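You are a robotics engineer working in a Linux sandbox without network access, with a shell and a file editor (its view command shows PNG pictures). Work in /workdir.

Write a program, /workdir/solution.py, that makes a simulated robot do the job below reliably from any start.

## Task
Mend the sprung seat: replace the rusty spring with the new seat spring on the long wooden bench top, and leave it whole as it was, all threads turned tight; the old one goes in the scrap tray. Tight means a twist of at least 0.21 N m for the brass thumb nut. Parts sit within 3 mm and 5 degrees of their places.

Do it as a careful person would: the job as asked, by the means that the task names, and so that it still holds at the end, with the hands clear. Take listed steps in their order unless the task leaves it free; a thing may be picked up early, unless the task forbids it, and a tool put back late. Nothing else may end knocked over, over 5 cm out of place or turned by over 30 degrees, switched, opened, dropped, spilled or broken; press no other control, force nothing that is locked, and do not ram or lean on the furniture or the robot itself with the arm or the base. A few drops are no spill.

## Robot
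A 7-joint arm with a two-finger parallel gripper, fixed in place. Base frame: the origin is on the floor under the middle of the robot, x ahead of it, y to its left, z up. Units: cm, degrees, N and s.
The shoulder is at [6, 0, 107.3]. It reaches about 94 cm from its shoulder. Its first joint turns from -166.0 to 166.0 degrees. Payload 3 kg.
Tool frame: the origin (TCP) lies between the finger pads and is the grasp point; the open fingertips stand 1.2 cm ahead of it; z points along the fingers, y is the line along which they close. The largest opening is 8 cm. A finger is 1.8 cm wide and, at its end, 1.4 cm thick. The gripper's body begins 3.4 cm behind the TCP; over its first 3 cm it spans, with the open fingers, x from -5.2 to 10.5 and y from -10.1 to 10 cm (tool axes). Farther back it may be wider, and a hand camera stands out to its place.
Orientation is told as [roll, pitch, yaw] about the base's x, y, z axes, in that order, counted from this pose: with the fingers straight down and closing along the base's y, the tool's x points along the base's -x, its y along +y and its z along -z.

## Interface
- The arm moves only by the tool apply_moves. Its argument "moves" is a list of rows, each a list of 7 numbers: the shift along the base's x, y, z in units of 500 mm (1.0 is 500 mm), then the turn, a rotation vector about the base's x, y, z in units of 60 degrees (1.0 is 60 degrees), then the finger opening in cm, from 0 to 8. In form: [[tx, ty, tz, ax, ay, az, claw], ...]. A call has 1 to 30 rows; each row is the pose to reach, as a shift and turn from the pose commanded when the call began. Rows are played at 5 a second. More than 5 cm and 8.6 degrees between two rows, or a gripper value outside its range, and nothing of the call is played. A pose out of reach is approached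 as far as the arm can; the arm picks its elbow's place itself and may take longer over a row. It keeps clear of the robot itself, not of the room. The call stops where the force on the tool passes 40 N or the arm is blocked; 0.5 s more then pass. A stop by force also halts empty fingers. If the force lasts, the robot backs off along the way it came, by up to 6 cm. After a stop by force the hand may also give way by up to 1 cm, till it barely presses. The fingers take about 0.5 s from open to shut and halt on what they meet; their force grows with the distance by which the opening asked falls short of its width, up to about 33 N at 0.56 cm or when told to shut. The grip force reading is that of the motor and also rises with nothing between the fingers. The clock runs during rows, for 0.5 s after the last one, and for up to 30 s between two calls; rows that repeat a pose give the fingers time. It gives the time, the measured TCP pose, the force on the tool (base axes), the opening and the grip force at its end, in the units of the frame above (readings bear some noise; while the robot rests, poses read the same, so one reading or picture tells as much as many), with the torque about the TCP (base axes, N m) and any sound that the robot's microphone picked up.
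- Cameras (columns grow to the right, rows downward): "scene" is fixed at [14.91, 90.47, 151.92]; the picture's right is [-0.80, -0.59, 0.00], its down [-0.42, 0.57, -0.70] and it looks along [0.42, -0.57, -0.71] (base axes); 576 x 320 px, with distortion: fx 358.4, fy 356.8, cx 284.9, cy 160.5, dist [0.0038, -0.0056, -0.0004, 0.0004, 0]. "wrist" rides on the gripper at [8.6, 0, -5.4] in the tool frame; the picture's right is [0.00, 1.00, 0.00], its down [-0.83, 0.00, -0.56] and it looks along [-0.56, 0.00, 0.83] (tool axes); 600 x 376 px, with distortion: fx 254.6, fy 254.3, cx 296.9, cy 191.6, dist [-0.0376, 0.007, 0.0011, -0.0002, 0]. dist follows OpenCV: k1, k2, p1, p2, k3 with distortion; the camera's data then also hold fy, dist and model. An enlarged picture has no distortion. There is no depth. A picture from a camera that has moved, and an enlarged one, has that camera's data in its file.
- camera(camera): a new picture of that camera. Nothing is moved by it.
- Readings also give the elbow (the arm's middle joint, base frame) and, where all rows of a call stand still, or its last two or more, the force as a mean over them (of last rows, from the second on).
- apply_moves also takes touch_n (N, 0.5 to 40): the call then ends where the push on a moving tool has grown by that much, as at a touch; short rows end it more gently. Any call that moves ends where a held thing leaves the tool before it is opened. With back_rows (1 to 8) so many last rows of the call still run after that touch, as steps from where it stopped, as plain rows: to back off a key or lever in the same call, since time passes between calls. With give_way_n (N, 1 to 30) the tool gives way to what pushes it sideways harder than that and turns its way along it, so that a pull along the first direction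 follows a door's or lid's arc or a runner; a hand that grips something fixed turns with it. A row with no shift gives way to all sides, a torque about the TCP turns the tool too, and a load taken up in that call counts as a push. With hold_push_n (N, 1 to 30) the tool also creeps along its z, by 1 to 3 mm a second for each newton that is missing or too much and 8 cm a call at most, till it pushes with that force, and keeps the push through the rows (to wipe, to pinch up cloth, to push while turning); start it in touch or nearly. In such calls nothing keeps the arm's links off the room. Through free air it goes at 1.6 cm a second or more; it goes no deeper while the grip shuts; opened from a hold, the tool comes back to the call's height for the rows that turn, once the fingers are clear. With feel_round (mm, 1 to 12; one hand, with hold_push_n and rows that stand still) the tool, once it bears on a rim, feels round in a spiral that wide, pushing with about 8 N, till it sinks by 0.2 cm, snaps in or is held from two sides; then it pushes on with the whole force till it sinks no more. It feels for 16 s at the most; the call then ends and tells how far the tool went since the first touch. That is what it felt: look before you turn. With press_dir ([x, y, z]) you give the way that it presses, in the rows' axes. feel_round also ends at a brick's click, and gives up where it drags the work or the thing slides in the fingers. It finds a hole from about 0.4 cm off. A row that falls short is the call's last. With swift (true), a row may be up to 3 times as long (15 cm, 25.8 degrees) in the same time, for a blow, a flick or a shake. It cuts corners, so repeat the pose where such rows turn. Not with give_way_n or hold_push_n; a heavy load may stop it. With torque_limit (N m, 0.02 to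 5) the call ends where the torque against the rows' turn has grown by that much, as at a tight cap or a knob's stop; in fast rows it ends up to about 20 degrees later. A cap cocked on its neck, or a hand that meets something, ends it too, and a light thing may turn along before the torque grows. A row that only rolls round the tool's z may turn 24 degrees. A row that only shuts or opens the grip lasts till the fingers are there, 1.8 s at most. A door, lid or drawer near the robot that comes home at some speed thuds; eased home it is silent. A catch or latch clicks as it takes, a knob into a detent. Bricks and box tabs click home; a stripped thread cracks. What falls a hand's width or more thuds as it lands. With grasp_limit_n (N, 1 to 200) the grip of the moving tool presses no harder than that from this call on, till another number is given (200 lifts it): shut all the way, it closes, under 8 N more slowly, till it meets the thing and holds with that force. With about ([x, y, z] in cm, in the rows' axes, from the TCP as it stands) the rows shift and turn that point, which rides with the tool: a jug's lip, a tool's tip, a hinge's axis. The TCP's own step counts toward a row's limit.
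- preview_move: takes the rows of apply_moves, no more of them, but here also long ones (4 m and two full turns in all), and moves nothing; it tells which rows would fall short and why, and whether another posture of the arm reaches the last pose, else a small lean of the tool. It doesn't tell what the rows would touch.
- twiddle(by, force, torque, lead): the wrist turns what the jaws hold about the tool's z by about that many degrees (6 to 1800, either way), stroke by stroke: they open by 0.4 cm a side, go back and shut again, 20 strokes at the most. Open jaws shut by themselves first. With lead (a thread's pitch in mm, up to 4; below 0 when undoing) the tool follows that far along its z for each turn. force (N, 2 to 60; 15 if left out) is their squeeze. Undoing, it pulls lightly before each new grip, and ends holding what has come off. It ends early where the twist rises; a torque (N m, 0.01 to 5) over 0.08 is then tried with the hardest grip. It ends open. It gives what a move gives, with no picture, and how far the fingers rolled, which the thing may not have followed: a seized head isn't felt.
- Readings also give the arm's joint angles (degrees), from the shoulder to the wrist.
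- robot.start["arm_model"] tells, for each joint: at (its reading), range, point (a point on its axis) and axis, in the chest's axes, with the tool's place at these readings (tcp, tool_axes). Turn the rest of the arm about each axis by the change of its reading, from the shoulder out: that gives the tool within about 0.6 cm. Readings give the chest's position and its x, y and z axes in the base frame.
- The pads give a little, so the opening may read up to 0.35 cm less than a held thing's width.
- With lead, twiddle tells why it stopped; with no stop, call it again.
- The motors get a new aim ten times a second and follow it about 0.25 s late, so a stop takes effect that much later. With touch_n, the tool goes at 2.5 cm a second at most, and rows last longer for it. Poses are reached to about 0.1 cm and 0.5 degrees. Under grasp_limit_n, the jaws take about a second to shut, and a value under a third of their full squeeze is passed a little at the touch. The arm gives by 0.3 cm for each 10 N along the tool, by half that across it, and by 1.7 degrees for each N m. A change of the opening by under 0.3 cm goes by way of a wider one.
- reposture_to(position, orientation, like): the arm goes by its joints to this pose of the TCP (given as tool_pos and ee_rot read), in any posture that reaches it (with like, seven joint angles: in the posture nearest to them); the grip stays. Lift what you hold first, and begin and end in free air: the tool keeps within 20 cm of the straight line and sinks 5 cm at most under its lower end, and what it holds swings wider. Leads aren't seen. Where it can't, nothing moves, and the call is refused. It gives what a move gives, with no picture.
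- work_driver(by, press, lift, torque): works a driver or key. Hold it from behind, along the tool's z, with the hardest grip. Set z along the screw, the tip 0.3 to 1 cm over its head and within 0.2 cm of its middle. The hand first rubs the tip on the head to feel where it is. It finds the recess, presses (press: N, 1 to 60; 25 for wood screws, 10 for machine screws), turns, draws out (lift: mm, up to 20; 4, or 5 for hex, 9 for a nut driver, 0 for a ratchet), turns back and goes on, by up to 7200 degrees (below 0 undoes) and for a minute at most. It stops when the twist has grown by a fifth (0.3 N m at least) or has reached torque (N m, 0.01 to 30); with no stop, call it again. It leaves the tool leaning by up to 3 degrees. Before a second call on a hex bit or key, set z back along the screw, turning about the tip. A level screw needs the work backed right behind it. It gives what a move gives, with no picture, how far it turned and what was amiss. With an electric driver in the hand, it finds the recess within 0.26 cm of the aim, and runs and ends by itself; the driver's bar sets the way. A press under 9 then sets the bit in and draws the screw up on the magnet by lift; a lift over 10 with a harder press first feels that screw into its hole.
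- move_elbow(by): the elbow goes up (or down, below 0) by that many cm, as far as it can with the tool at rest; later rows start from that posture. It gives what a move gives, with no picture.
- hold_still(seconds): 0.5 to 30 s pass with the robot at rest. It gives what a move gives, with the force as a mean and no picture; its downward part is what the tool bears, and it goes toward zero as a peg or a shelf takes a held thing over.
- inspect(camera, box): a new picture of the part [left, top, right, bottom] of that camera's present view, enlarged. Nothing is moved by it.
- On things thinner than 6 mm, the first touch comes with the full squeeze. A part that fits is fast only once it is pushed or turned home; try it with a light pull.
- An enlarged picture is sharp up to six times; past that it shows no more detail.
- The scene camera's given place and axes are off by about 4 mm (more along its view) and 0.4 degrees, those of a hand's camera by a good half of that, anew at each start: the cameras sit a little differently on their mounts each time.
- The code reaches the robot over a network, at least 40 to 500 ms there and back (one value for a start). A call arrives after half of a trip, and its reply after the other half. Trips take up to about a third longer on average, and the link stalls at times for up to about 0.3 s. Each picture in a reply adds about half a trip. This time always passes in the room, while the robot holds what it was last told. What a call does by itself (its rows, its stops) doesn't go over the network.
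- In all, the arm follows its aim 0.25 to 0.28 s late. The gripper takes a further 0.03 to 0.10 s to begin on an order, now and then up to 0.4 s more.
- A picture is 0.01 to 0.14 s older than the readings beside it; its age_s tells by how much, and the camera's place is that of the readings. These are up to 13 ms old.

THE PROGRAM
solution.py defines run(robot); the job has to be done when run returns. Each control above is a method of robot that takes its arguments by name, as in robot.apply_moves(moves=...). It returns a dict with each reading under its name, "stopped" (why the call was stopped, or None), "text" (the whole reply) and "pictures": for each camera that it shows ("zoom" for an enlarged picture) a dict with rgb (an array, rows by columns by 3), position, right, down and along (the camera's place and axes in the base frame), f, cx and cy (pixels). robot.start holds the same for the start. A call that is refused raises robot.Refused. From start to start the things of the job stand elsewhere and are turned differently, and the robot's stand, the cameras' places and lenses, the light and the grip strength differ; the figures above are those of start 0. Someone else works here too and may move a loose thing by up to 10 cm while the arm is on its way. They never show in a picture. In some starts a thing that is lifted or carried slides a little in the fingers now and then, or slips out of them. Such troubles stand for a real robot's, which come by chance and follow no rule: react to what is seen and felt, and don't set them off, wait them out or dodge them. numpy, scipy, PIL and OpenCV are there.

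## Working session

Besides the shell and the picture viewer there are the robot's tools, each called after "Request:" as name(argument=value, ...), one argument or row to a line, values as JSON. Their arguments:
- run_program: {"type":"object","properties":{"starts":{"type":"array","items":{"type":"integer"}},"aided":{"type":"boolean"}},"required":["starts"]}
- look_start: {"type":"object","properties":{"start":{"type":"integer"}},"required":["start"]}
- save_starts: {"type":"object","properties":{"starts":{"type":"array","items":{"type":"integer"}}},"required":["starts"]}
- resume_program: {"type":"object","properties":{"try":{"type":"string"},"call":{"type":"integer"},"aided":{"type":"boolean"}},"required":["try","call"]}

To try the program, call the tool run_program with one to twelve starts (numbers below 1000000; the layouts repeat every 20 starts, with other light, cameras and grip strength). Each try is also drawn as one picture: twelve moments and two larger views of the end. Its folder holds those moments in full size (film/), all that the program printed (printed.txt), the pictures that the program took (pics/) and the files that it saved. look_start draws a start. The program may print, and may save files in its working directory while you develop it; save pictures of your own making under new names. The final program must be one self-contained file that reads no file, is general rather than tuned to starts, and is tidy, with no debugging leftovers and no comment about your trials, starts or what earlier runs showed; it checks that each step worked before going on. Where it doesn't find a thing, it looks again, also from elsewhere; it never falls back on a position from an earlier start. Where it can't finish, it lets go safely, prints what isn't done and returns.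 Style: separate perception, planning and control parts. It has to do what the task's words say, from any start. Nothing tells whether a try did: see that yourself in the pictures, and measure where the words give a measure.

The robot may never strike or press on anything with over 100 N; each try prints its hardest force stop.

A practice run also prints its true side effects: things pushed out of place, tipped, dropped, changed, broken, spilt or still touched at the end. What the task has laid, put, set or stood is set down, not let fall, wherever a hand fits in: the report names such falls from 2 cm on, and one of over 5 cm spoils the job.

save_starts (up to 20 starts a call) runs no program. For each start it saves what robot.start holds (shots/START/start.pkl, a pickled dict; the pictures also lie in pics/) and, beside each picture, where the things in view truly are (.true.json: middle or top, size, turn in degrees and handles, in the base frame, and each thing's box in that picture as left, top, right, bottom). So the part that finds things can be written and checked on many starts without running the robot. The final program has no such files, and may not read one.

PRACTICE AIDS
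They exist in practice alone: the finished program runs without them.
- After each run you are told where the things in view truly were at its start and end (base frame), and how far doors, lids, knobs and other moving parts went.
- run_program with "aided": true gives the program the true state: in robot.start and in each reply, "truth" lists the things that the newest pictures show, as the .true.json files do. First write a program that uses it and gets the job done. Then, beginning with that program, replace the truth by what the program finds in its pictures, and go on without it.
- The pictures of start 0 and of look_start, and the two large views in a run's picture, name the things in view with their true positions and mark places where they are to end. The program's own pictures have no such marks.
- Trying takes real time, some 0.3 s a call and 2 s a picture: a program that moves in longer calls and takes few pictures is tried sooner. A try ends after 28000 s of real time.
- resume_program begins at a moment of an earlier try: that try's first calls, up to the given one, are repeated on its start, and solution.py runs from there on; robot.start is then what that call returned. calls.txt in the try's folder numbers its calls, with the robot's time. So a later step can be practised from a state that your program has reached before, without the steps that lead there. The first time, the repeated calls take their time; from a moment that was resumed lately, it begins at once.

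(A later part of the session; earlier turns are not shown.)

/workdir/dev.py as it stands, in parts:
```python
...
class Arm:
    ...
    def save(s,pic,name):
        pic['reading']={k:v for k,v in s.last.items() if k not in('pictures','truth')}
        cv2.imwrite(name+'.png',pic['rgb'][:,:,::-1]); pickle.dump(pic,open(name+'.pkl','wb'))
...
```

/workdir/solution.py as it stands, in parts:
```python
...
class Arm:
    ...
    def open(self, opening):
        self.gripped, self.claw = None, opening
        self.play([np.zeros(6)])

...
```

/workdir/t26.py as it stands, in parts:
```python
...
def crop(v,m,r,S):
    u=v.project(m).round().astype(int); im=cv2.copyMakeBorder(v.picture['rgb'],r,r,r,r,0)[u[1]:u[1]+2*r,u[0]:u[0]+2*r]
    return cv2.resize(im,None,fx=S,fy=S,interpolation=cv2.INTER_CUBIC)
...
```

Request:
run_program(
  starts=[200,201,202,203,204,205,206,207,208,209,210,211],
)

```text
start 200: the program ran to its end; ended at 955 s after 437 calls; force stops 0; side effects: none; picture: runs/033_start200/film.png
truly, at the start (base frame, cm): sprung seat middle [67.6, 40.2, 80.4], turned -96.0 degrees; seat spring middle [68.4, 48.6, 82.1], turned -96.0 degrees; seat spring middle [48.7, 66.4, 76.5], turned 142.0 degrees; seat spring middle [66.7, 31.7, 82.1], turned -96.0 degrees; mounting bar middle [67.6, 40.2, 86.2], turned -96.0 degrees; brass thumb nut middle [68.4, 48.6, 86.0], turned -96.0 degrees; brass thumb nut middle [66.7, 31.7, 86.0], turned -96.0 degrees; rusty spring middle [67.6, 40.2, 82.1], turned -96.0 degrees; scrap tray top [57.7, 11.7, 74.4], turned -57.0 degrees; tension spring middle [44.7, 46.5, 74.9], turned -103.0 degrees; scrap tray middle [57.7, 11.7, 75.2], turned -57.0 degrees
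truly, at the end (base frame, cm): sprung seat middle [67.5, 40.1, 80.4], turned -96.0 degrees; seat spring middle [68.4, 48.6, 82.1], turned -96.0 degrees; seat spring middle [67.6, 40.1, 82.1], turned 157.0 degrees; seat spring middle [66.7, 31.7, 82.1], turned -96.0 degrees; mounting bar middle [67.6, 40.1, 86.2], turned -96.0 degrees; brass thumb nut middle [68.4, 48.6, 86.0], turned -43.0 degrees; brass thumb nut middle [66.7, 31.7, 86.0], turned -46.0 degrees; rusty spring middle [57.7, 11.7, 76.9], turned -127.0 degrees; scrap tray top [57.7, 11.7, 74.4], turned -57.0 degrees; tension spring middle [44.7, 46.5, 74.9], turned -103.0 degrees; scrap tray middle [57.7, 11.7, 75.2], turned -57.0 degrees; leaflet middle [92.3, 39.1, 87.3], turned -90.0 degrees
The seat is mended.

start 201: the program ran to its end; ended at 870 s after 431 calls; force stops 0; side effects: none; picture: runs/033_start201/film.png
truly, at the start (base frame, cm): sprung seat middle [60.4, 9.4, 80.4], turned -86.0 degrees; seat spring middle [59.8, 17.9, 82.1], turned -86.0 degrees; seat spring middle [72.8, 35.8, 76.5], turned 115.0 degrees; seat spring middle [61.0, 1.0, 82.1], turned -86.0 degrees; mounting bar middle [60.4, 9.4, 86.2], turned -86.0 degrees; brass thumb nut middle [59.8, 17.9, 86.0], turned -86.0 degrees; brass thumb nut middle [61.0, 1.0, 86.0], turned -86.0 degrees; rusty spring middle [60.4, 9.4, 82.1], turned -86.0 degrees; scrap tray top [64.7, -19.3, 74.4], turned -58.0 degrees; scrap tray middle [64.7, -19.3, 75.2], turned -58.0 degrees; tension spring middle [44.7, 16.5, 74.9], turned -103.0 degrees; leaflet middle [88.8, 5.5, 87.3], turned -95.0 degrees
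truly, at the end (base frame, cm): sprung seat middle [60.4, 9.4, 80.4], turned -86.0 degrees; seat spring middle [59.8, 17.9, 82.1], turned -86.0 degrees; seat spring middle [60.3, 9.4, 82.1], turned 119.0 degrees; seat spring middle [60.9, 1.0, 82.1], turned -86.0 degrees; mounting bar middle [60.4, 9.4, 86.2], turned -86.0 degrees; brass thumb nut middle [59.8, 17.9, 86.0], turned -39.0 degrees; brass thumb nut middle [60.9, 1.0, 86.0], turned -30.0 degrees; rusty spring middle [64.7, -19.3, 76.9], turned -57.0 degrees; scrap tray top [64.8, -19.4, 74.4], turned -58.0 degrees; tension spring middle [44.7, 16.5, 74.9], turned -103.0 degrees; scrap tray middle [64.8, -19.4, 75.2], turned -58.0 degrees; leaflet middle [88.8, 5.5, 87.3], turned -95.0 degrees
The seat is mended.

start 202: the program ran to its end; ended at 767 s after 420 calls; force stops 0; side effects: none; picture: runs/033_start202/film.png
truly, at the start (base frame, cm): sprung seat middle [63.2, 11.1, 80.4], turned -93.0 degrees; seat spring middle [63.6, 19.6, 82.1], turned -93.0 degrees; seat spring middle [64.3, 36.3, 76.5], turned 111.0 degrees; seat spring middle [62.8, 2.6, 82.1], turned -93.0 degrees; mounting bar middle [63.2, 11.1, 86.2], turned -93.0 degrees; brass thumb nut middle [63.6, 19.6, 86.0], turned -93.0 degrees; brass thumb nut middle [62.8, 2.6, 86.0], turned -93.0 degrees; rusty spring middle [63.2, 11.1, 82.1], turned -93.0 degrees; scrap tray top [69.7, -20.3, 74.4], turned -95.0 degrees; tension spring middle [44.7, 16.5, 74.9], turned -103.0 degrees
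truly, at the end (base frame, cm): sprung seat middle [63.1, 11.1, 80.4], turned -93.0 degrees; seat spring middle [63.5, 19.6, 82.1], turned -93.0 degrees; seat spring middle [63.2, 11.1, 82.1], turned 109.0 degrees; seat spring middle [62.7, 2.6, 82.1], turned -93.0 degrees; mounting bar middle [63.1, 11.1, 86.2], turned -93.0 degrees; brass thumb nut middle [63.5, 19.6, 86.0], turned -36.0 degrees; brass thumb nut middle [62.7, 2.6, 86.0], turned -40.0 degrees; rusty spring middle [69.6, -20.2, 76.9], turned -115.0 degrees; scrap tray top [69.7, -20.3, 74.4], turned -95.0 degrees; tension spring middle [44.7, 16.5, 74.9], turned -103.0 degrees; leaflet middle [92.1, 7.2, 87.3], turned -90.0 degrees; scrap tray middle [69.7, -20.3, 75.2], turned -95.0 degrees
The seat is mended.

start 203: the program ran to its end; ended at 829 s after 434 calls; force stops 0; side effects: none; picture: runs/033_start203/film.png
truly, at the start (base frame, cm): sprung seat middle [59.5, 15.5, 80.4], turned -93.0 degrees; seat spring middle [59.9, 24.0, 82.1], turned -93.0 degrees; seat spring middle [50.6, 39.5, 76.5], turned 180.0 degrees; seat spring middle [59.1, 7.0, 82.1], turned -93.0 degrees; mounting bar middle [59.5, 15.5, 86.2], turned -93.0 degrees; brass thumb nut middle [59.9, 24.0, 86.0], turned -93.0 degrees; brass thumb nut middle [59.1, 7.0, 86.0], turned -93.0 degrees; rusty spring middle [59.5, 15.5, 82.1], turned -93.0 degrees; scrap tray top [55.3, -11.9, 74.4], turned -122.0 degrees; tension spring middle [39.7, 21.5, 74.9], turned -103.0 degrees
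truly, at the end (base frame, cm): sprung seat middle [59.4, 15.5, 80.4], turned -93.0 degrees; seat spring middle [59.9, 24.0, 82.1], turned -93.0 degrees; seat spring middle [59.6, 15.5, 82.1], turned 176.0 degrees; seat spring middle [59.0, 7.0, 82.1], turned -93.0 degrees; mounting bar middle [59.4, 15.5, 86.2], turned -93.0 degrees; brass thumb nut middle [59.9, 24.0, 86.0], turned -39.0 degrees; brass thumb nut middle [59.0, 7.0, 86.0], turned -38.0 degrees; rusty spring middle [55.3, -11.9, 76.9], turned -122.0 degrees; scrap tray top [55.3, -11.9, 74.4], turned -122.0 degrees; tension spring middle [39.7, 21.5, 74.9], turned -103.0 degrees; scrap tray middle [55.3, -11.9, 75.2], turned -122.0 degrees; leaflet middle [87.5, 19.6, 87.3], turned -92.0 degrees
screw the second nut on: it is no longer where it was
The seat is mended.

start 204: the program ran to its end; ended at 936 s after 414 calls; force stops 0; side effects: none; picture: runs/033_start204/film.png
truly, at the start (base frame, cm): sprung seat middle [57.4, 23.8, 80.4], turned -98.0 degrees; seat spring middle [58.6, 32.2, 82.1], turned -98.0 degrees; seat spring middle [58.4, 45.6, 76.5], turned -7.0 degrees; seat spring middle [56.2, 15.4, 82.1], turned -98.0 degrees; mounting bar middle [57.4, 23.8, 86.2], turned -98.0 degrees; brass thumb nut middle [58.6, 32.2, 86.0], turned -98.0 degrees; brass thumb nut middle [56.2, 15.4, 86.0], turned -98.0 degrees; rusty spring middle [57.4, 23.8, 82.1], turned -98.0 degrees; scrap tray top [65.5, -8.8, 74.4], turned -101.0 degrees; tension spring middle [39.7, 26.5, 74.9], turned -103.0 degrees
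truly, at the end (base frame, cm): sprung seat middle [57.4, 23.8, 80.4], turned -98.0 degrees; seat spring middle [58.5, 32.2, 82.1], turned -98.0 degrees; seat spring middle [57.4, 23.8, 82.1], turned 35.0 degrees; seat spring middle [56.2, 15.4, 82.1], turned -98.0 degrees; mounting bar middle [57.4, 23.8, 86.2], turned -98.0 degrees; brass thumb nut middle [58.5, 32.2, 86.0], turned -41.0 degrees; brass thumb nut middle [56.2, 15.3, 86.0], turned -44.0 degrees; rusty spring middle [65.5, -8.8, 76.9], turned -120.0 degrees; scrap tray top [65.5, -8.8, 74.4], turned -101.0 degrees; tension spring middle [39.7, 26.5, 74.9], turned -103.0 degrees; leaflet middle [85.4, 17.8, 87.3], turned -86.0 degrees; scrap tray middle [65.5, -8.8, 75.2], turned -101.0 degrees
The seat is mended.

start 205: the program ran to its end; ended at 787 s after 421 calls; force stops 0; side effects: none; picture: runs/033_start205/film.png
truly, at the start (base frame, cm): sprung seat middle [60.6, 13.1, 80.4], turned -102.0 degrees; seat spring middle [62.4, 21.4, 82.1], turned -102.0 degrees; seat spring middle [65.8, 40.9, 76.5], turned 119.0 degrees; seat spring middle [58.8, 4.8, 82.1], turned -102.0 degrees; mounting bar middle [60.6, 13.1, 86.2], turned -102.0 degrees; brass thumb nut middle [62.4, 21.4, 86.0], turned -102.0 degrees; brass thumb nut middle [58.8, 4.8, 86.0], turned -102.0 degrees; rusty spring middle [60.6, 13.1, 82.1], turned -102.0 degrees; scrap tray top [65.0, -20.5, 74.4], turned -61.0 degrees; scrap tray middle [65.0, -20.5, 75.2], turned -61.0 degrees; large bobbin middle [52.7, -43.5, 76.1], turned -90.0 degrees
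truly, at the end (base frame, cm): sprung seat middle [60.6, 13.1, 80.4], turned -102.0 degrees; seat spring middle [62.4, 21.4, 82.1], turned -102.0 degrees; seat spring middle [60.6, 13.1, 82.1], turned 117.0 degrees; seat spring middle [58.9, 4.8, 82.1], turned -102.0 degrees; mounting bar middle [60.7, 13.2, 86.2], turned -102.0 degrees; brass thumb nut middle [62.4, 21.4, 86.0], turned -43.0 degrees; brass thumb nut middle [58.9, 4.8, 86.0], turned -49.0 degrees; rusty spring middle [65.0, -20.5, 76.9], turned -121.0 degrees; scrap tray top [65.0, -20.5, 74.4], turned -61.0 degrees; tension spring middle [39.7, 16.5, 74.9], turned -103.0 degrees; leaflet middle [87.4, 9.7, 87.3], turned -91.0 degrees; scrap tray middle [65.0, -20.5, 75.2], turned -61.0 degrees
The seat is mended.

start 206: the program ran to its end; ended at 809 s after 443 calls; force stops 0; side effects: none; picture: runs/033_start206/film.png
truly, at the start (base frame, cm): sprung seat middle [61.1, 10.9, 80.4], turned -94.0 degrees; seat spring middle [61.6, 19.4, 82.1], turned -94.0 degrees; seat spring middle [62.2, 34.8, 76.5], turned 56.0 degrees; seat spring middle [60.5, 2.4, 82.1], turned -94.0 degrees; mounting bar middle [61.1, 10.9, 86.2], turned -94.0 degrees; brass thumb nut middle [61.6, 19.4, 86.0], turned -94.0 degrees; brass thumb nut middle [60.5, 2.4, 86.0], turned -94.0 degrees; rusty spring middle [61.1, 10.9, 82.1], turned -94.0 degrees; scrap tray top [51.6, -23.8, 74.4], turned -120.0 degrees; tension spring middle [44.7, 11.5, 74.9], turned -103.0 degrees
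truly, at the end (base frame, cm): sprung seat middle [61.0, 10.9, 80.4], turned -94.0 degrees; seat spring middle [61.6, 19.4, 82.1], turned -94.0 degrees; seat spring middle [61.1, 10.9, 82.1], turned 53.0 degrees; seat spring middle [60.5, 2.5, 82.1], turned -94.0 degrees; mounting bar middle [61.1, 10.9, 86.2], turned -94.0 degrees; brass thumb nut middle [61.6, 19.4, 86.0], turned -43.0 degrees; brass thumb nut middle [60.4, 2.4, 86.0], turned -40.0 degrees; rusty spring middle [51.6, -23.8, 76.9], turned -132.0 degrees; scrap tray top [51.6, -23.8, 74.4], turned -120.0 degrees; tension spring middle [44.7, 11.5, 74.9], turned -103.0 degrees; leaflet middle [88.8, 7.2, 87.3], turned -91.0 degrees; scrap tray middle [51.6, -23.8, 75.2], turned -120.0 degrees
screw the first nut on: it slipped out of the fingers
The seat is mended.

start 207: the program ran to its end; ended at 924 s after 453 calls; force stops 0; side effects: none; picture: runs/033_start207/film.png
truly, at the start (base frame, cm): sprung seat middle [60.3, 15.7, 80.4], turned -96.0 degrees; seat spring middle [61.1, 24.1, 82.1], turned -96.0 degrees; seat spring middle [51.1, 45.3, 76.5], turned -18.0 degrees; seat spring middle [59.4, 7.2, 82.1], turned -96.0 degrees; mounting bar middle [60.3, 15.7, 86.2], turned -96.0 degrees; brass thumb nut middle [61.1, 24.1, 86.0], turned -96.0 degrees; brass thumb nut middle [59.4, 7.2, 86.0], turned -96.0 degrees; rusty spring middle [60.3, 15.7, 82.1], turned -96.0 degrees; scrap tray top [53.1, -13.2, 74.4], turned -95.0 degrees; tension spring middle [39.7, 21.5, 74.9], turned -103.0 degrees
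truly, at the end (base frame, cm): sprung seat middle [60.3, 15.7, 80.4], turned -96.0 degrees; seat spring middle [61.1, 24.2, 82.1], turned -96.0 degrees; seat spring middle [60.3, 15.6, 82.1], turned -13.0 degrees; seat spring middle [59.4, 7.3, 82.1], turned -96.0 degrees; mounting bar middle [60.3, 15.7, 86.2], turned -96.0 degrees; brass thumb nut middle [61.1, 24.2, 86.0], turned -42.0 degrees; brass thumb nut middle [59.4, 7.3, 86.0], turned -41.0 degrees; rusty spring middle [53.1, -13.3, 76.9], turned -125.0 degrees; scrap tray top [53.1, -13.3, 74.4], turned -95.0 degrees; tension spring middle [39.7, 21.5, 74.9], turned -103.0 degrees; scrap tray middle [53.1, -13.3, 75.2], turned -95.0 degrees; leaflet middle [87.7, 12.6, 87.3], turned -92.0 degrees
screw the first nut on: it is no longer where it was
The seat is mended.

start 208: the program ran to its end; ended at 1034 s after 519 calls; force stops 0; side effects: none; picture: runs/033_start208/film.png
truly, at the start (base frame, cm): sprung seat middle [56.0, 26.3, 80.4], turned -98.0 degrees; seat spring middle [57.2, 34.7, 82.1], turned -98.0 degrees; seat spring middle [55.9, 51.4, 76.5], turned -152.0 degrees; seat spring middle [54.7, 17.9, 82.1], turned -98.0 degrees; mounting bar middle [56.0, 26.3, 86.2], turned -98.0 degrees; brass thumb nut middle [57.2, 34.7, 86.0], turned -98.0 degrees; brass thumb nut middle [54.7, 17.9, 86.0], turned -98.0 degrees; rusty spring middle [56.0, 26.3, 82.1], turned -98.0 degrees; scrap tray top [58.0, -12.1, 74.4], turned -108.0 degrees; scrap tray middle [58.0, -12.1, 75.2], turned -108.0 degrees; large bobbin middle [52.7, -33.5, 76.1], turned -90.0 degrees; tension nut middle [58.5, -33.5, 75.6], turned -90.0 degrees
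truly, at the end (base frame, cm): sprung seat middle [55.9, 26.3, 80.4], turned -99.0 degrees; seat spring middle [57.2, 34.7, 82.1], turned -99.0 degrees; seat spring middle [56.0, 26.3, 82.1], turned -156.0 degrees; seat spring middle [54.6, 17.9, 82.1], turned -99.0 degrees; mounting bar middle [55.9, 26.3, 86.2], turned -98.0 degrees; brass thumb nut middle [57.2, 34.7, 86.0], turned -53.0 degrees; brass thumb nut middle [54.6, 17.9, 86.0], turned -40.0 degrees; rusty spring middle [57.9, -11.9, 76.9], turned -88.0 degrees; scrap tray top [58.0, -12.1, 74.4], turned -108.0 degrees; tension spring middle [39.7, 26.5, 74.9], turned -103.0 degrees; leaflet middle [83.2, 17.6, 87.3], turned -94.0 degrees
put the rusty spring in the scrap tray: it slipped out of the fingers
fit the new spring: it slipped out of the fingers
The seat is mended.

start 209: the program ran to its end; ended at 829 s after 452 calls; force stops 0; side effects: none; picture: runs/033_start209/film.png
truly, at the start (base frame, cm): sprung seat middle [60.1, 3.6, 80.4], turned -87.0 degrees; seat spring middle [59.6, 12.1, 82.1], turned -87.0 degrees; seat spring middle [65.8, 26.2, 76.5], turned -147.0 degrees; seat spring middle [60.5, -4.9, 82.1], turned -87.0 degrees; mounting bar middle [60.1, 3.6, 86.2], turned -87.0 degrees; brass thumb nut middle [59.6, 12.1, 86.0], turned -87.0 degrees; brass thumb nut middle [60.5, -4.9, 86.0], turned -87.0 degrees; rusty spring middle [60.1, 3.6, 82.1], turned -87.0 degrees; scrap tray top [60.6, -26.3, 74.4], turned -94.0 degrees; scrap tray middle [60.6, -26.3, 75.2], turned -94.0 degrees; tension spring middle [39.7, 11.5, 74.9], turned -103.0 degrees
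truly, at the end (base frame, cm): sprung seat middle [60.0, 3.6, 80.4], turned -87.0 degrees; seat spring middle [59.6, 12.1, 82.1], turned -87.0 degrees; seat spring middle [60.2, 3.7, 82.1], turned -113.0 degrees; seat spring middle [60.5, -4.8, 82.1], turned -87.0 degrees; mounting bar middle [60.1, 3.7, 86.2], turned -87.0 degrees; brass thumb nut middle [59.6, 12.1, 86.0], turned -27.0 degrees; brass thumb nut middle [60.5, -4.9, 86.0], turned -35.0 degrees; rusty spring middle [60.5, -26.4, 76.9], turned -65.0 degrees; scrap tray top [60.6, -26.3, 74.4], turned -94.0 degrees; tension spring middle [39.7, 11.5, 74.9], turned -103.0 degrees; leaflet middle [84.9, 1.0, 87.3], turned -90.0 degrees; scrap tray middle [60.6, -26.3, 75.2], turned -94.0 degrees
The seat is mended.

start 210: the program ran to its end; ended at 973 s after 483 calls; force stops 0; side effects: none; picture: runs/033_start210/film.png
truly, at the start (base frame, cm): sprung seat middle [57.5, 44.6, 80.4], turned -95.0 degrees; seat spring middle [58.2, 53.1, 82.1], turned -95.0 degrees; seat spring middle [53.1, 69.8, 76.5], turned 59.0 degrees; seat spring middle [56.7, 36.1, 82.1], turned -95.0 degrees; mounting bar middle [57.5, 44.6, 86.2], turned -95.0 degrees; brass thumb nut middle [58.2, 53.1, 86.0], turned -95.0 degrees; brass thumb nut middle [56.7, 36.1, 86.0], turned -95.0 degrees; rusty spring middle [57.5, 44.6, 82.1], turned -95.0 degrees; scrap tray top [62.8, 15.6, 74.4], turned -101.0 degrees
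truly, at the end (base frame, cm): sprung seat middle [57.5, 44.6, 80.4], turned -95.0 degrees; seat spring middle [58.1, 53.0, 82.1], turned -94.0 degrees; seat spring middle [57.5, 44.5, 82.1], turned 25.0 degrees; seat spring middle [56.7, 36.1, 82.1], turned -95.0 degrees; mounting bar middle [57.5, 44.5, 86.2], turned -95.0 degrees; brass thumb nut middle [58.1, 53.0, 86.0], turned -37.0 degrees; brass thumb nut middle [56.8, 36.1, 86.0], turned -38.0 degrees; rusty spring middle [62.7, 15.6, 76.9], turned -121.0 degrees; scrap tray top [62.9, 15.6, 74.4], turned -101.0 degrees; tension spring middle [39.7, 51.5, 74.9], turned -103.0 degrees; scrap tray middle [62.9, 15.6, 75.2], turned -101.0 degrees; leaflet middle [84.7, 53.4, 87.3], turned -95.0 degrees
The seat is mended.

start 211: the program ran to its end; ended at 739 s after 401 calls; force stops 0; side effects: none; picture: runs/033_start211/film.png
truly, at the start (base frame, cm): sprung seat middle [57.5, 6.2, 80.4], turned -79.0 degrees; seat spring middle [55.9, 14.6, 82.1], turned -79.0 degrees; seat spring middle [62.4, 35.4, 76.5], turned -92.0 degrees; seat spring middle [59.0, -2.1, 82.1], turned -79.0 degrees; mounting bar middle [57.5, 6.2, 86.2], turned -79.0 degrees; brass thumb nut middle [55.9, 14.6, 86.0], turned -79.0 degrees; brass thumb nut middle [59.0, -2.1, 86.0], turned -79.0 degrees; rusty spring middle [57.5, 6.2, 82.1], turned -79.0 degrees; scrap tray top [65.0, -21.5, 74.4], turned -77.0 degrees; tension spring middle [39.7, 11.5, 74.9], turned -103.0 degrees
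truly, at the end (base frame, cm): sprung seat middle [57.4, 6.2, 80.4], turned -80.0 degrees; seat spring middle [55.8, 14.6, 82.1], turned -80.0 degrees; seat spring middle [57.5, 6.2, 82.1], turned -92.0 degrees; seat spring middle [59.0, -2.1, 82.1], turned -79.0 degrees; mounting bar middle [57.4, 6.2, 86.2], turned -79.0 degrees; brass thumb nut middle [55.8, 14.6, 86.0], turned -13.0 degrees; brass thumb nut middle [58.9, -2.2, 86.0], turned -29.0 degrees; rusty spring middle [65.0, -21.6, 76.9], turned -57.0 degrees; scrap tray top [65.1, -21.5, 74.4], turned -77.0 degrees; tension spring middle [39.7, 11.5, 74.9], turned -103.0 degrees; leaflet middle [85.5, 2.7, 87.3], turned -90.0 degrees; scrap tray middle [65.1, -21.5, 75.2], turned -77.0 degrees
The seat is mended.
```

```bash
cd /workdir; ls runs/033_start200; ls runs/033_start200/film; tail -n 30 runs/033_start200/calls.txt | cut -c1-260
```

```text
calls.txt
film
film.png
pics
printed.txt
solution.py
00_0s.png
01_33s.png
02_82s.png
03_112s.png
04_150s.png
05_217s.png
06_276s.png
07_397s.png
08_504s.png
09_628s.png
10_874s.png
11_955s.png
408 910.4 s apply_moves
409 911.9 s apply_moves
410 913.6 s apply_moves
411 915.4 s apply_moves
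412 917.3 s apply_moves
413 917.8 s camera
414 920.0 s apply_moves
415 923.3 s apply_moves
416 925.0 s apply_moves
417 926.5 s apply_moves
418 927.9 s apply_moves
419 929.4 s apply_moves
420 930.9 s apply_moves
421 932.3 s apply_moves
422 933.7 s apply_moves
423 935.2 s apply_moves
424 936.8 s apply_moves
425 938.3 s apply_moves
426 939.7 s apply_moves
427 941.2 s apply_moves
428 942.5 s apply_moves
429 944.4 s apply_moves
430 946.9 s apply_moves
431 947.3 s camera
432 948.8 s apply_moves
433 949.2 s camera
434 952.3 s apply_moves
435 952.6 s camera
436 954.3 s apply_moves
437 954.7 s camera
```

View /workdir/runs/033_start208/film.png

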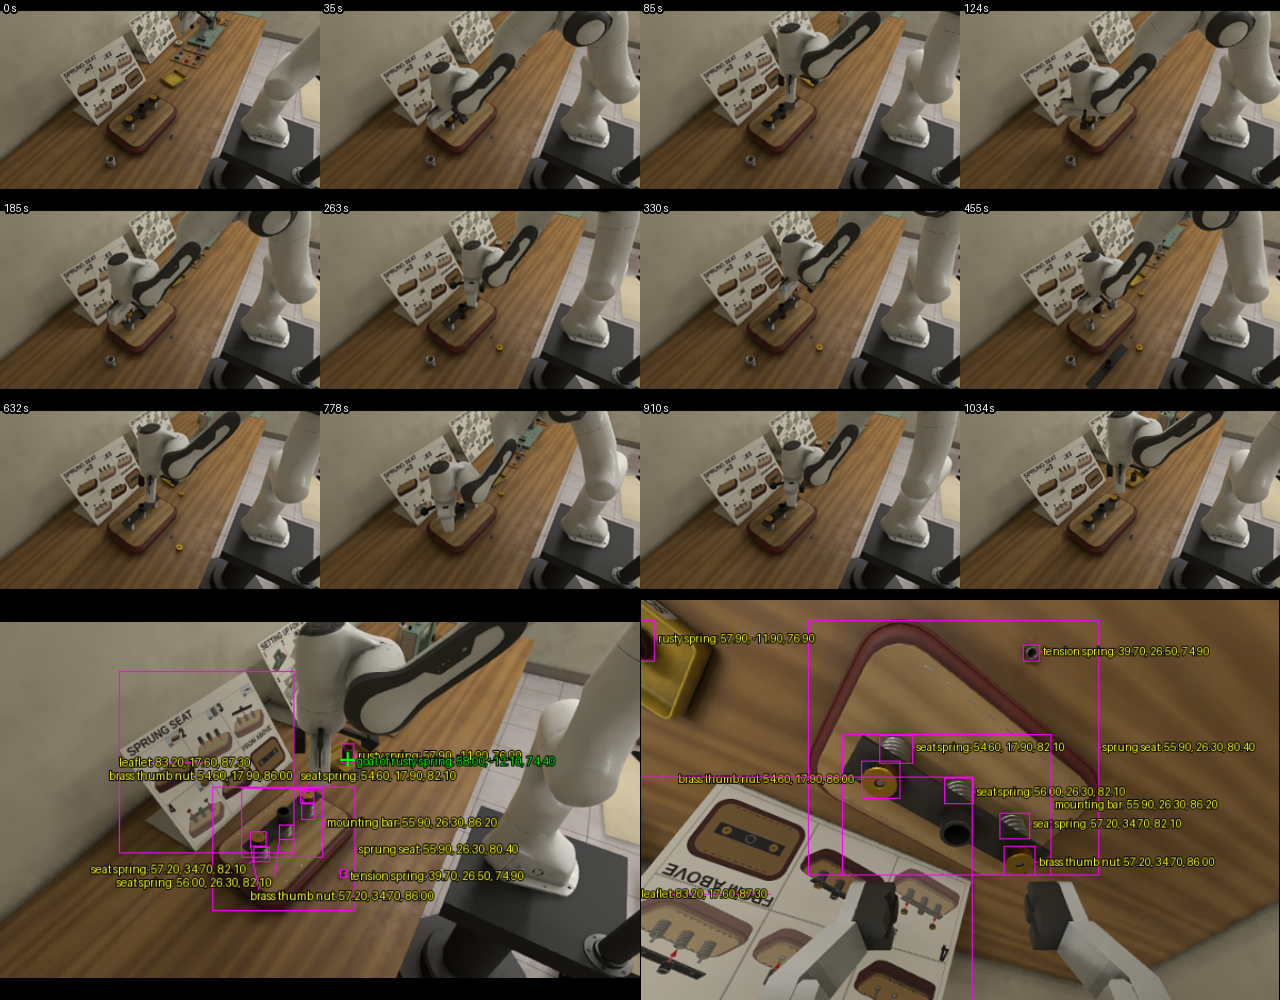

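Request:
run_program(
  starts=[312,313,314,315,316,317,318,319,4326,5728,7150,9003],
)

```text
start 312: the program ran to its end; ended at 834 s after 408 calls; force stops 0; side effects: none; picture: runs/034_start312/film.png
truly, at the start (base frame, cm): sprung seat middle [61.5, 29.7, 80.4], turned -83.0 degrees; seat spring middle [60.5, 38.1, 82.1], turned -83.0 degrees; seat spring middle [66.4, 53.9, 76.5], turned 155.0 degrees; seat spring middle [62.6, 21.3, 82.1], turned -83.0 degrees; mounting bar middle [61.5, 29.7, 86.2], turned -83.0 degrees; brass thumb nut middle [60.5, 38.1, 86.0], turned -83.0 degrees; brass thumb nut middle [62.6, 21.3, 86.0], turned -83.0 degrees; rusty spring middle [61.5, 29.7, 82.1], turned -83.0 degrees; scrap tray top [54.4, -0.6, 74.4], turned -126.0 degrees; scrap tray middle [54.4, -0.6, 75.2], turned -126.0 degrees; large bobbin middle [57.7, -23.5, 76.1], turned -90.0 degrees; tension nut middle [63.5, -23.5, 75.6], turned -90.0 degrees; bobbin case middle [57.7, -30.3, 76.2], turned -90.0 degrees; parts block middle [64.7, -26.8, 74.8], turned -90.0 degrees
truly, at the end (base frame, cm): sprung seat middle [61.5, 29.6, 80.4], turned -83.0 degrees; seat spring middle [60.5, 38.1, 82.1], turned -83.0 degrees; seat spring middle [61.6, 29.6, 82.1], turned 132.0 degrees; seat spring middle [62.5, 21.2, 82.1], turned -83.0 degrees; mounting bar middle [61.6, 29.7, 86.2], turned -83.0 degrees; brass thumb nut middle [60.5, 38.1, 86.0], turned -25.0 degrees; brass thumb nut middle [62.5, 21.2, 86.0], turned -28.0 degrees; rusty spring middle [54.5, -0.6, 76.9], turned -56.0 degrees; scrap tray top [54.4, -0.6, 74.4], turned -126.0 degrees; tension spring middle [44.7, 36.5, 74.9], turned -103.0 degrees; scrap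 tray middle [54.4, -0.6, 75.2], turned -126.0 degrees; leaflet middle [89.9, 36.9, 87.3], turned -85.0 degrees
The seat is mended.

start 313: the program ran to its end; ended at 875 s after 424 calls; force stops 0; side effects: none; picture: runs/034_start313/film.png
truly, at the start (base frame, cm): sprung seat middle [57.4, 3.3, 80.4], turned -91.0 degrees; seat spring middle [57.6, 11.8, 82.1], turned -91.0 degrees; seat spring middle [60.0, 33.1, 76.5], turned -6.0 degrees; seat spring middle [57.2, -5.2, 82.1], turned -91.0 degrees; mounting bar middle [57.4, 3.3, 86.2], turned -91.0 degrees; brass thumb nut middle [57.6, 11.8, 86.0], turned -91.0 degrees; brass thumb nut middle [57.2, -5.2, 86.0], turned -91.0 degrees; rusty spring middle [57.4, 3.3, 82.1], turned -91.0 degrees; scrap tray top [59.0, -27.5, 74.4], turned -73.0 degrees; tension spring middle [39.7, 11.5, 74.9], turned -103.0 degrees; leaflet middle [81.3, -6.1, 87.3], turned -89.0 degrees; scrap tray middle [59.0, -27.5, 75.2], turned -73.0 degrees
truly, at the end (base frame, cm): sprung seat middle [57.4, 3.3, 80.4], turned -91.0 degrees; seat spring middle [57.6, 11.8, 82.1], turned -91.0 degrees; seat spring middle [57.3, 3.4, 82.1], turned -8.0 degrees; seat spring middle [57.2, -5.2, 82.1], turned -91.0 degrees; mounting bar middle [57.4, 3.4, 86.2], turned -91.0 degrees; brass thumb nut middle [57.5, 11.8, 86.0], turned -44.0 degrees; brass thumb nut middle [57.2, -5.2, 86.0], turned -45.0 degrees; rusty spring middle [58.9, -27.5, 76.9], turned -122.0 degrees; scrap tray top [59.0, -27.5, 74.4], turned -73.0 degrees; tension spring middle [39.7, 11.5, 74.9], turned -103.0 degrees; leaflet middle [81.3, -6.1, 87.3], turned -89.0 degrees; scrap tray middle [59.0, -27.5, 75.2], turned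 -73.0 degrees
The seat is mended.

start 314: the program ran to its end; ended at 811 s after 443 calls; force stops 0; side effects: none; picture: runs/034_start314/film.png
truly, at the start (base frame, cm): sprung seat middle [65.3, 19.7, 80.4], turned -79.0 degrees; seat spring middle [63.6, 28.1, 82.1], turned -79.0 degrees; seat spring middle [49.5, 56.2, 76.5], turned 150.0 degrees; seat spring middle [66.9, 11.4, 82.1], turned -79.0 degrees; mounting bar middle [65.3, 19.7, 86.2], turned -79.0 degrees; brass thumb nut middle [63.6, 28.1, 86.0], turned -79.0 degrees; brass thumb nut middle [66.9, 11.4, 86.0], turned -79.0 degrees; rusty spring middle [65.3, 19.7, 82.1], turned -79.0 degrees; scrap tray top [68.1, -9.5, 74.4], turned -100.0 degrees; tension spring middle [44.7, 26.5, 74.9], turned -103.0 degrees
truly, at the end (base frame, cm): sprung seat middle [65.3, 19.7, 80.4], turned -79.0 degrees; seat spring middle [63.6, 28.0, 82.1], turned -79.0 degrees; seat spring middle [65.3, 19.8, 82.1], turned -179.0 degrees; seat spring middle [67.0, 11.4, 82.1], turned -79.0 degrees; mounting bar middle [65.4, 19.7, 86.2], turned -79.0 degrees; brass thumb nut middle [63.6, 28.1, 86.0], turned -34.0 degrees; brass thumb nut middle [67.0, 11.4, 86.0], turned -27.0 degrees; rusty spring middle [68.1, -9.5, 76.9], turned -60.0 degrees; scrap tray top [68.1, -9.6, 74.4], turned -100.0 degrees; tension spring middle [44.7, 26.5, 74.9], turned -103.0 degrees; leaflet middle [92.3, 19.7, 87.3], turned -88.0 degrees; scrap tray middle [68.1, -9.6, 75.2], turned -100.0 degrees
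The seat is mended.

start 315: the program ran to its end; ended at 1014 s after 436 calls; force stops 0; side effects: none; picture: runs/034_start315/film.png
truly, at the start (base frame, cm): sprung seat middle [57.6, 17.3, 80.4], turned -97.0 degrees; seat spring middle [58.7, 25.8, 82.1], turned -97.0 degrees; seat spring middle [62.0, 39.2, 76.5], turned -87.0 degrees; seat spring middle [56.5, 8.9, 82.1], turned -97.0 degrees; mounting bar middle [57.6, 17.3, 86.2], turned -97.0 degrees; brass thumb nut middle [58.7, 25.8, 86.0], turned -97.0 degrees; brass thumb nut middle [56.5, 8.9, 86.0], turned -97.0 degrees; rusty spring middle [57.6, 17.3, 82.1], turned -97.0 degrees; scrap tray top [50.3, -13.5, 74.4], turned -66.0 degrees; scrap tray middle [50.3, -13.5, 75.2], turned -66.0 degrees; large bobbin middle [52.7, -38.5, 76.1], turned -90.0 degrees
truly, at the end (base frame, cm): sprung seat middle [57.6, 17.3, 80.4], turned -97.0 degrees; seat spring middle [58.7, 25.7, 82.1], turned -97.0 degrees; seat spring middle [57.6, 17.2, 82.1], turned -103.0 degrees; seat spring middle [56.5, 8.9, 82.1], turned -97.0 degrees; mounting bar middle [57.6, 17.3, 86.2], turned -98.0 degrees; brass thumb nut middle [58.6, 25.7, 86.0], turned -41.0 degrees; brass thumb nut middle [56.5, 8.9, 86.0], turned -44.0 degrees; rusty spring middle [50.4, -13.5, 76.9], turned -126.0 degrees; scrap tray top [50.3, -13.5, 74.4], turned -66.0 degrees; tension spring middle [39.7, 21.5, 74.9], turned -103.0 degrees; scrap tray middle [50.3, -13.5, 75.2], turned -66.0 degrees; leaflet middle [84.6, 12.2, 87.3], turned -95.0 degrees
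The seat is mended.

start 316: the program ran to its end; ended at 943 s after 444 calls; force stops 0; side effects: none; picture: runs/034_start316/film.png
truly, at the start (base frame, cm): sprung seat middle [60.3, 34.8, 80.4], turned -89.0 degrees; seat spring middle [60.1, 43.3, 82.1], turned -89.0 degrees; seat spring middle [57.0, 67.2, 76.5], turned 50.0 degrees; seat spring middle [60.5, 26.3, 82.1], turned -89.0 degrees; mounting bar middle [60.3, 34.8, 86.2], turned -89.0 degrees; brass thumb nut middle [60.1, 43.3, 86.0], turned -89.0 degrees; brass thumb nut middle [60.5, 26.3, 86.0], turned -89.0 degrees; rusty spring middle [60.3, 34.8, 82.1], turned -89.0 degrees; scrap tray top [53.8, 6.6, 74.4], turned -91.0 degrees; scrap tray middle [53.8, 6.6, 75.2], turned -91.0 degrees; large bobbin middle [52.7, -18.5, 76.1], turned -90.0 degrees; tension nut middle [58.5, -18.5, 75.6], turned -90.0 degrees
truly, at the end (base frame, cm): sprung seat middle [60.3, 34.8, 80.4], turned -89.0 degrees; seat spring middle [60.1, 43.3, 82.1], turned -89.0 degrees; seat spring middle [60.4, 34.8, 82.1], turned -8.0 degrees; seat spring middle [60.5, 26.3, 82.1], turned -89.0 degrees; mounting bar middle [60.3, 34.7, 86.2], turned -89.0 degrees; brass thumb nut middle [60.1, 43.3, 86.0], turned -37.0 degrees; brass thumb nut middle [60.5, 26.3, 86.0], turned -37.0 degrees; rusty spring middle [53.8, 6.5, 76.9], turned -112.0 degrees; scrap tray top [53.8, 6.6, 74.4], turned -91.0 degrees; tension spring middle [39.7, 41.5, 74.9], turned -103.0 degrees; scrap tray middle [53.8, 6.6, 75.2], turned -91.0 degrees; leaflet middle [85.5, 46.6, 87.3], turned -92.0 degrees
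screw the first nut on: it slipped out of the fingers
The seat is mended.

start 317: the program ran to its end; ended at 884 s after 458 calls; force stops 0; side effects: none; picture: runs/034_start317/film.png
truly, at the start (base frame, cm): sprung seat middle [64.3, 39.1, 80.4], turned -102.0 degrees; seat spring middle [66.1, 47.4, 82.1], turned -102.0 degrees; seat spring middle [65.1, 65.1, 76.5], turned -145.0 degrees; seat spring middle [62.6, 30.8, 82.1], turned -102.0 degrees; mounting bar middle [64.3, 39.1, 86.2], turned -102.0 degrees; brass thumb nut middle [66.1, 47.4, 86.0], turned -102.0 degrees; brass thumb nut middle [62.6, 30.8, 86.0], turned -102.0 degrees; rusty spring middle [64.3, 39.1, 82.1], turned -102.0 degrees; scrap tray top [51.0, 11.1, 74.4], turned -79.0 degrees; scrap tray middle [51.0, 11.1, 75.2], turned -79.0 degrees; tension spring middle [44.7, 46.5, 74.9], turned -103.0 degrees; large bobbin middle [57.7, -13.5, 76.1], turned -90.0 degrees
truly, at the end (base frame, cm): sprung seat middle [64.3, 39.1, 80.4], turned -101.0 degrees; seat spring middle [66.0, 47.4, 82.1], turned -101.0 degrees; seat spring middle [64.4, 39.2, 82.1], turned -16.0 degrees; seat spring middle [62.7, 30.8, 82.1], turned -101.0 degrees; mounting bar middle [64.4, 39.1, 86.2], turned -102.0 degrees; brass thumb nut middle [66.0, 47.4, 86.0], turned -16.0 degrees; brass thumb nut middle [62.7, 30.8, 86.0], turned -37.0 degrees; rusty spring middle [50.9, 11.2, 76.9], turned -119.0 degrees; scrap tray top [51.0, 11.2, 74.4], turned -79.0 degrees; tension spring middle [44.7, 46.5, 74.9], turned -103.0 degrees; scrap tray middle [51.0, 11.2, 75.2], turned -79.0 degrees; leaflet middle [92.6, 48.4, 87.3], turned -89.0 degrees
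fit the new spring: it can't be put on from this grip
The seat is mended.

start 318: the program ran to its end; ended at 829 s after 465 calls; force stops 0; side effects: none; picture: runs/034_start318/film.png
truly, at the start (base frame, cm): sprung seat middle [60.7, 15.7, 80.4], turned -94.0 degrees; seat spring middle [61.3, 24.2, 82.1], turned -94.0 degrees; seat spring middle [50.6, 43.4, 76.5], turned -76.0 degrees; seat spring middle [60.2, 7.2, 82.1], turned -94.0 degrees; mounting bar middle [60.7, 15.7, 86.2], turned -94.0 degrees; brass thumb nut middle [61.3, 24.2, 86.0], turned -94.0 degrees; brass thumb nut middle [60.2, 7.2, 86.0], turned -94.0 degrees; rusty spring middle [60.7, 15.7, 82.1], turned -94.0 degrees; scrap tray top [55.5, -10.7, 74.4], turned -103.0 degrees; scrap tray middle [55.5, -10.7, 75.2], turned -103.0 degrees; tension spring middle [44.7, 21.5, 74.9], turned -103.0 degrees
truly, at the end (base frame, cm): sprung seat middle [60.7, 15.7, 80.4], turned -94.0 degrees; seat spring middle [61.3, 24.1, 82.1], turned -94.0 degrees; seat spring middle [60.8, 15.6, 82.1], turned -80.0 degrees; seat spring middle [60.1, 7.2, 82.1], turned -94.0 degrees; mounting bar middle [60.8, 15.6, 86.2], turned -94.0 degrees; brass thumb nut middle [61.3, 24.1, 86.0], turned -37.0 degrees; brass thumb nut middle [60.1, 7.2, 86.0], turned -41.0 degrees; rusty spring middle [55.5, -10.8, 76.9], turned -123.0 degrees; scrap tray top [55.5, -10.7, 74.4], turned -103.0 degrees; tension spring middle [44.7, 21.5, 74.9], turned -103.0 degrees; scrap tray middle [55.5, -10.7, 75.2], turned -103.0 degrees; leaflet middle [88.0, 8.6, 87.3], turned -93.0 degrees
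The seat is mended.

start 319: the program ran to its end; ended at 799 s after 425 calls; force stops 0; side effects: none; picture: runs/034_start319/film.png
truly, at the start (base frame, cm): sprung seat middle [65.4, 11.2, 80.4], turned -84.0 degrees; seat spring middle [64.5, 19.6, 82.1], turned -84.0 degrees; seat spring middle [63.6, 36.0, 76.5], turned 18.0 degrees; seat spring middle [66.4, 2.7, 82.1], turned -84.0 degrees; mounting bar middle [65.4, 11.2, 86.2], turned -84.0 degrees; brass thumb nut middle [64.5, 19.6, 86.0], turned -84.0 degrees; brass thumb nut middle [66.4, 2.7, 86.0], turned -84.0 degrees; rusty spring middle [65.4, 11.2, 82.1], turned -84.0 degrees; scrap tray top [59.7, -20.0, 74.4], turned -59.0 degrees; tension spring middle [44.7, 16.5, 74.9], turned -103.0 degrees
truly, at the end (base frame, cm): sprung seat middle [65.4, 11.2, 80.4], turned -84.0 degrees; seat spring middle [64.4, 19.6, 82.1], turned -84.0 degrees; seat spring middle [65.4, 11.2, 82.1], turned 14.0 degrees; seat spring middle [66.3, 2.7, 82.1], turned -84.0 degrees; mounting bar middle [65.3, 11.2, 86.2], turned -84.0 degrees; brass thumb nut middle [64.5, 19.6, 86.0], turned -30.0 degrees; brass thumb nut middle [66.4, 2.7, 86.0], turned -28.0 degrees; rusty spring middle [59.6, -20.1, 76.9], turned -59.0 degrees; scrap tray top [59.7, -20.1, 74.4], turned -59.0 degrees; tension spring middle [44.7, 16.5, 74.9], turned -103.0 degrees; leaflet middle [91.2, 2.7, 87.3], turned -94.0 degrees; scrap tray middle [59.7, -20.1, 75.2], turned -59.0 degrees
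The seat is mended.

start 4326: the program ran to its end; ended at 845 s after 422 calls; force stops 0; side effects: none; picture: runs/034_start4326/film.png
truly, at the start (base frame, cm): sprung seat middle [61.1, 10.9, 80.4], turned -94.0 degrees; seat spring middle [61.6, 19.4, 82.1], turned -94.0 degrees; seat spring middle [62.2, 34.8, 76.5], turned 56.0 degrees; seat spring middle [60.5, 2.5, 82.1], turned -94.0 degrees; mounting bar middle [61.1, 10.9, 86.2], turned -94.0 degrees; brass thumb nut middle [61.6, 19.4, 86.0], turned -94.0 degrees; brass thumb nut middle [60.5, 2.5, 86.0], turned -94.0 degrees; rusty spring middle [61.1, 10.9, 82.1], turned -94.0 degrees; scrap tray top [51.7, -23.8, 74.4], turned -120.0 degrees; tension spring middle [44.7, 11.5, 74.9], turned -103.0 degrees
truly, at the end (base frame, cm): sprung seat middle [61.0, 10.9, 80.4], turned -94.0 degrees; seat spring middle [61.6, 19.4, 82.1], turned -94.0 degrees; seat spring middle [61.1, 11.0, 82.1], turned 33.0 degrees; seat spring middle [60.5, 2.5, 82.1], turned -94.0 degrees; mounting bar middle [61.1, 10.9, 86.2], turned -94.0 degrees; brass thumb nut middle [61.6, 19.4, 86.0], turned -42.0 degrees; brass thumb nut middle [60.5, 2.5, 86.0], turned -43.0 degrees; rusty spring middle [51.6, -23.9, 76.9], turned -120.0 degrees; scrap tray top [51.7, -23.8, 74.4], turned -120.0 degrees; tension spring middle [44.7, 11.5, 74.9], turned -103.0 degrees; leaflet middle [88.8, 7.3, 87.3], turned -91.0 degrees; scrap tray middle [51.7, -23.8, 75.2], turned -120.0 degrees
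The seat is mended.

start 5728: the program ran to its end; ended at 842 s after 461 calls; force stops 0; side effects: none; picture: runs/034_start5728/film.png
truly, at the start (base frame, cm): sprung seat middle [56.0, 26.3, 80.4], turned -98.0 degrees; seat spring middle [57.2, 34.7, 82.1], turned -98.0 degrees; seat spring middle [55.9, 51.4, 76.5], turned -152.0 degrees; seat spring middle [54.7, 17.9, 82.1], turned -98.0 degrees; mounting bar middle [56.0, 26.3, 86.2], turned -98.0 degrees; brass thumb nut middle [57.2, 34.7, 86.0], turned -98.0 degrees; brass thumb nut middle [54.7, 17.9, 86.0], turned -98.0 degrees; rusty spring middle [56.0, 26.3, 82.1], turned -98.0 degrees; scrap tray top [58.0, -12.1, 74.4], turned -108.0 degrees; tension spring middle [39.7, 26.5, 74.9], turned -103.0 degrees
truly, at the end (base frame, cm): sprung seat middle [55.9, 26.3, 80.4], turned -98.0 degrees; seat spring middle [57.2, 34.7, 82.1], turned -98.0 degrees; seat spring middle [56.0, 26.3, 82.1], turned -150.0 degrees; seat spring middle [54.7, 17.9, 82.1], turned -98.0 degrees; mounting bar middle [56.0, 26.3, 86.2], turned -98.0 degrees; brass thumb nut middle [57.2, 34.7, 86.0], turned -41.0 degrees; brass thumb nut middle [54.7, 17.9, 86.0], turned -43.0 degrees; rusty spring middle [58.0, -12.0, 76.9], turned -118.0 degrees; scrap tray top [58.0, -12.1, 74.4], turned -108.0 degrees; tension spring middle [39.7, 26.5, 74.9], turned -103.0 degrees; leaflet middle [83.2, 17.6, 87.3], turned -94.0 degrees
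The seat is mended.

start 7150: the program ran to its end; ended at 797 s after 433 calls; force stops 0; side effects: none; picture: runs/034_start7150/film.png
truly, at the start (base frame, cm): sprung seat middle [57.5, 44.6, 80.4], turned -95.0 degrees; seat spring middle [58.2, 53.1, 82.1], turned -95.0 degrees; seat spring middle [53.1, 69.8, 76.5], turned 59.0 degrees; seat spring middle [56.7, 36.1, 82.1], turned -95.0 degrees; mounting bar middle [57.5, 44.6, 86.2], turned -95.0 degrees; brass thumb nut middle [58.2, 53.1, 86.0], turned -95.0 degrees; brass thumb nut middle [56.7, 36.1, 86.0], turned -95.0 degrees; rusty spring middle [57.5, 44.6, 82.1], turned -95.0 degrees; scrap tray top [62.8, 15.6, 74.4], turned -101.0 degrees; large bobbin middle [52.7, -8.5, 76.1], turned -90.0 degrees; bobbin case middle [52.7, -15.3, 76.2], turned -90.0 degrees; tension nut middle [58.5, -8.5, 75.6], turned -90.0 degrees; parts block middle [59.7, -11.8, 74.8], turned -90.0 degrees; bay cover plate middle [65.9, -9.3, 75.5], turned -90.0 degrees; reel collar middle [66.3, -16.0, 75.4], turned -90.0 degrees; scrap tray middle [62.8, 15.6, 75.2], turned -101.0 degrees
truly, at the end (base frame, cm): sprung seat middle [57.4, 44.6, 80.4], turned -95.0 degrees; seat spring middle [58.1, 53.0, 82.1], turned -95.0 degrees; seat spring middle [57.3, 44.5, 82.1], turned 24.0 degrees; seat spring middle [56.7, 36.1, 82.1], turned -95.0 degrees; mounting bar middle [57.4, 44.5, 86.2], turned -95.0 degrees; brass thumb nut middle [58.1, 53.0, 86.0], turned -34.0 degrees; brass thumb nut middle [56.8, 36.1, 86.0], turned -42.0 degrees; rusty spring middle [62.8, 15.7, 76.9], turned -121.0 degrees; scrap tray top [62.9, 15.6, 74.4], turned -101.0 degrees; tension spring middle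 [39.7, 51.5, 74.9], turned -103.0 degrees; scrap tray middle [62.9, 15.6, 75.2], turned -101.0 degrees; leaflet middle [84.7, 53.4, 87.3], turned -95.0 degrees
The seat is mended.

start 9003: the program ran to its end; ended at 819 s after 402 calls; force stops 0; side effects: none; picture: runs/034_start9003/film.png
truly, at the start (base frame, cm): sprung seat middle [59.5, 15.5, 80.4], turned -93.0 degrees; seat spring middle [59.9, 24.0, 82.1], turned -93.0 degrees; seat spring middle [50.6, 39.5, 76.5], turned 180.0 degrees; seat spring middle [59.1, 7.1, 82.1], turned -93.0 degrees; mounting bar middle [59.5, 15.5, 86.2], turned -93.0 degrees; brass thumb nut middle [59.9, 24.0, 86.0], turned -93.0 degrees; brass thumb nut middle [59.1, 7.1, 86.0], turned -93.0 degrees; rusty spring middle [59.5, 15.5, 82.1], turned -93.0 degrees; scrap tray top [55.3, -11.8, 74.4], turned -122.0 degrees; tension spring middle [39.7, 21.5, 74.9], turned -103.0 degrees; scrap tray middle [55.3, -11.8, 75.2], turned -122.0 degrees
truly, at the end (base frame, cm): sprung seat middle [59.4, 15.5, 80.4], turned -93.0 degrees; seat spring middle [59.9, 24.0, 82.1], turned -93.0 degrees; seat spring middle [59.5, 15.6, 82.1], turned 177.0 degrees; seat spring middle [59.0, 7.1, 82.1], turned -93.0 degrees; mounting bar middle [59.5, 15.6, 86.2], turned -93.0 degrees; brass thumb nut middle [59.9, 24.0, 86.0], turned -44.0 degrees; brass thumb nut middle [59.0, 7.0, 86.0], turned -46.0 degrees; rusty spring middle [55.3, -12.0, 76.9], turned -122.0 degrees; scrap tray top [55.4, -11.8, 74.4], turned -122.0 degrees; tension spring middle [39.7, 21.5, 74.9], turned -103.0 degrees; scrap tray middle [55.4, -11.8, 75.2], turned -122.0 degrees; leaflet middle [87.5, 19.7, 87.3], turned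 -92.0 degrees
The seat is mended.
```

```bash
cd /workdir; cat > tmp/ends.py <<'EOF'
import sys, glob
from PIL import Image, ImageDraw
dirs=sorted(d for p in sys.argv[2:] for d in glob.glob(f'runs/{p}_start*'))
W,H=320,200
im=Image.new('RGB',(W*6,H*((len(dirs)+5)//6)))
for i,d in enumerate(dirs):
    p=sorted(glob.glob(d+'/pics/*wrist*.png'))[-1]
    t=Image.open(p).convert('RGB'); w,h=t.size
    t=t.crop((w//2-180,h//2-125,w//2+180,h//2+100)).resize((W,H))
    ImageDraw.Draw(t).text((3,3),d.split('start')[1],fill='white')
    im.paste(t,(W*(i%6),H*(i//6)))
im.save(sys.argv[1])
EOF
python tmp/ends.py tmp/ends_a.png 033 034; cmp solution.py runs/034_start317/solution.py && echo same
```

```text
same
```

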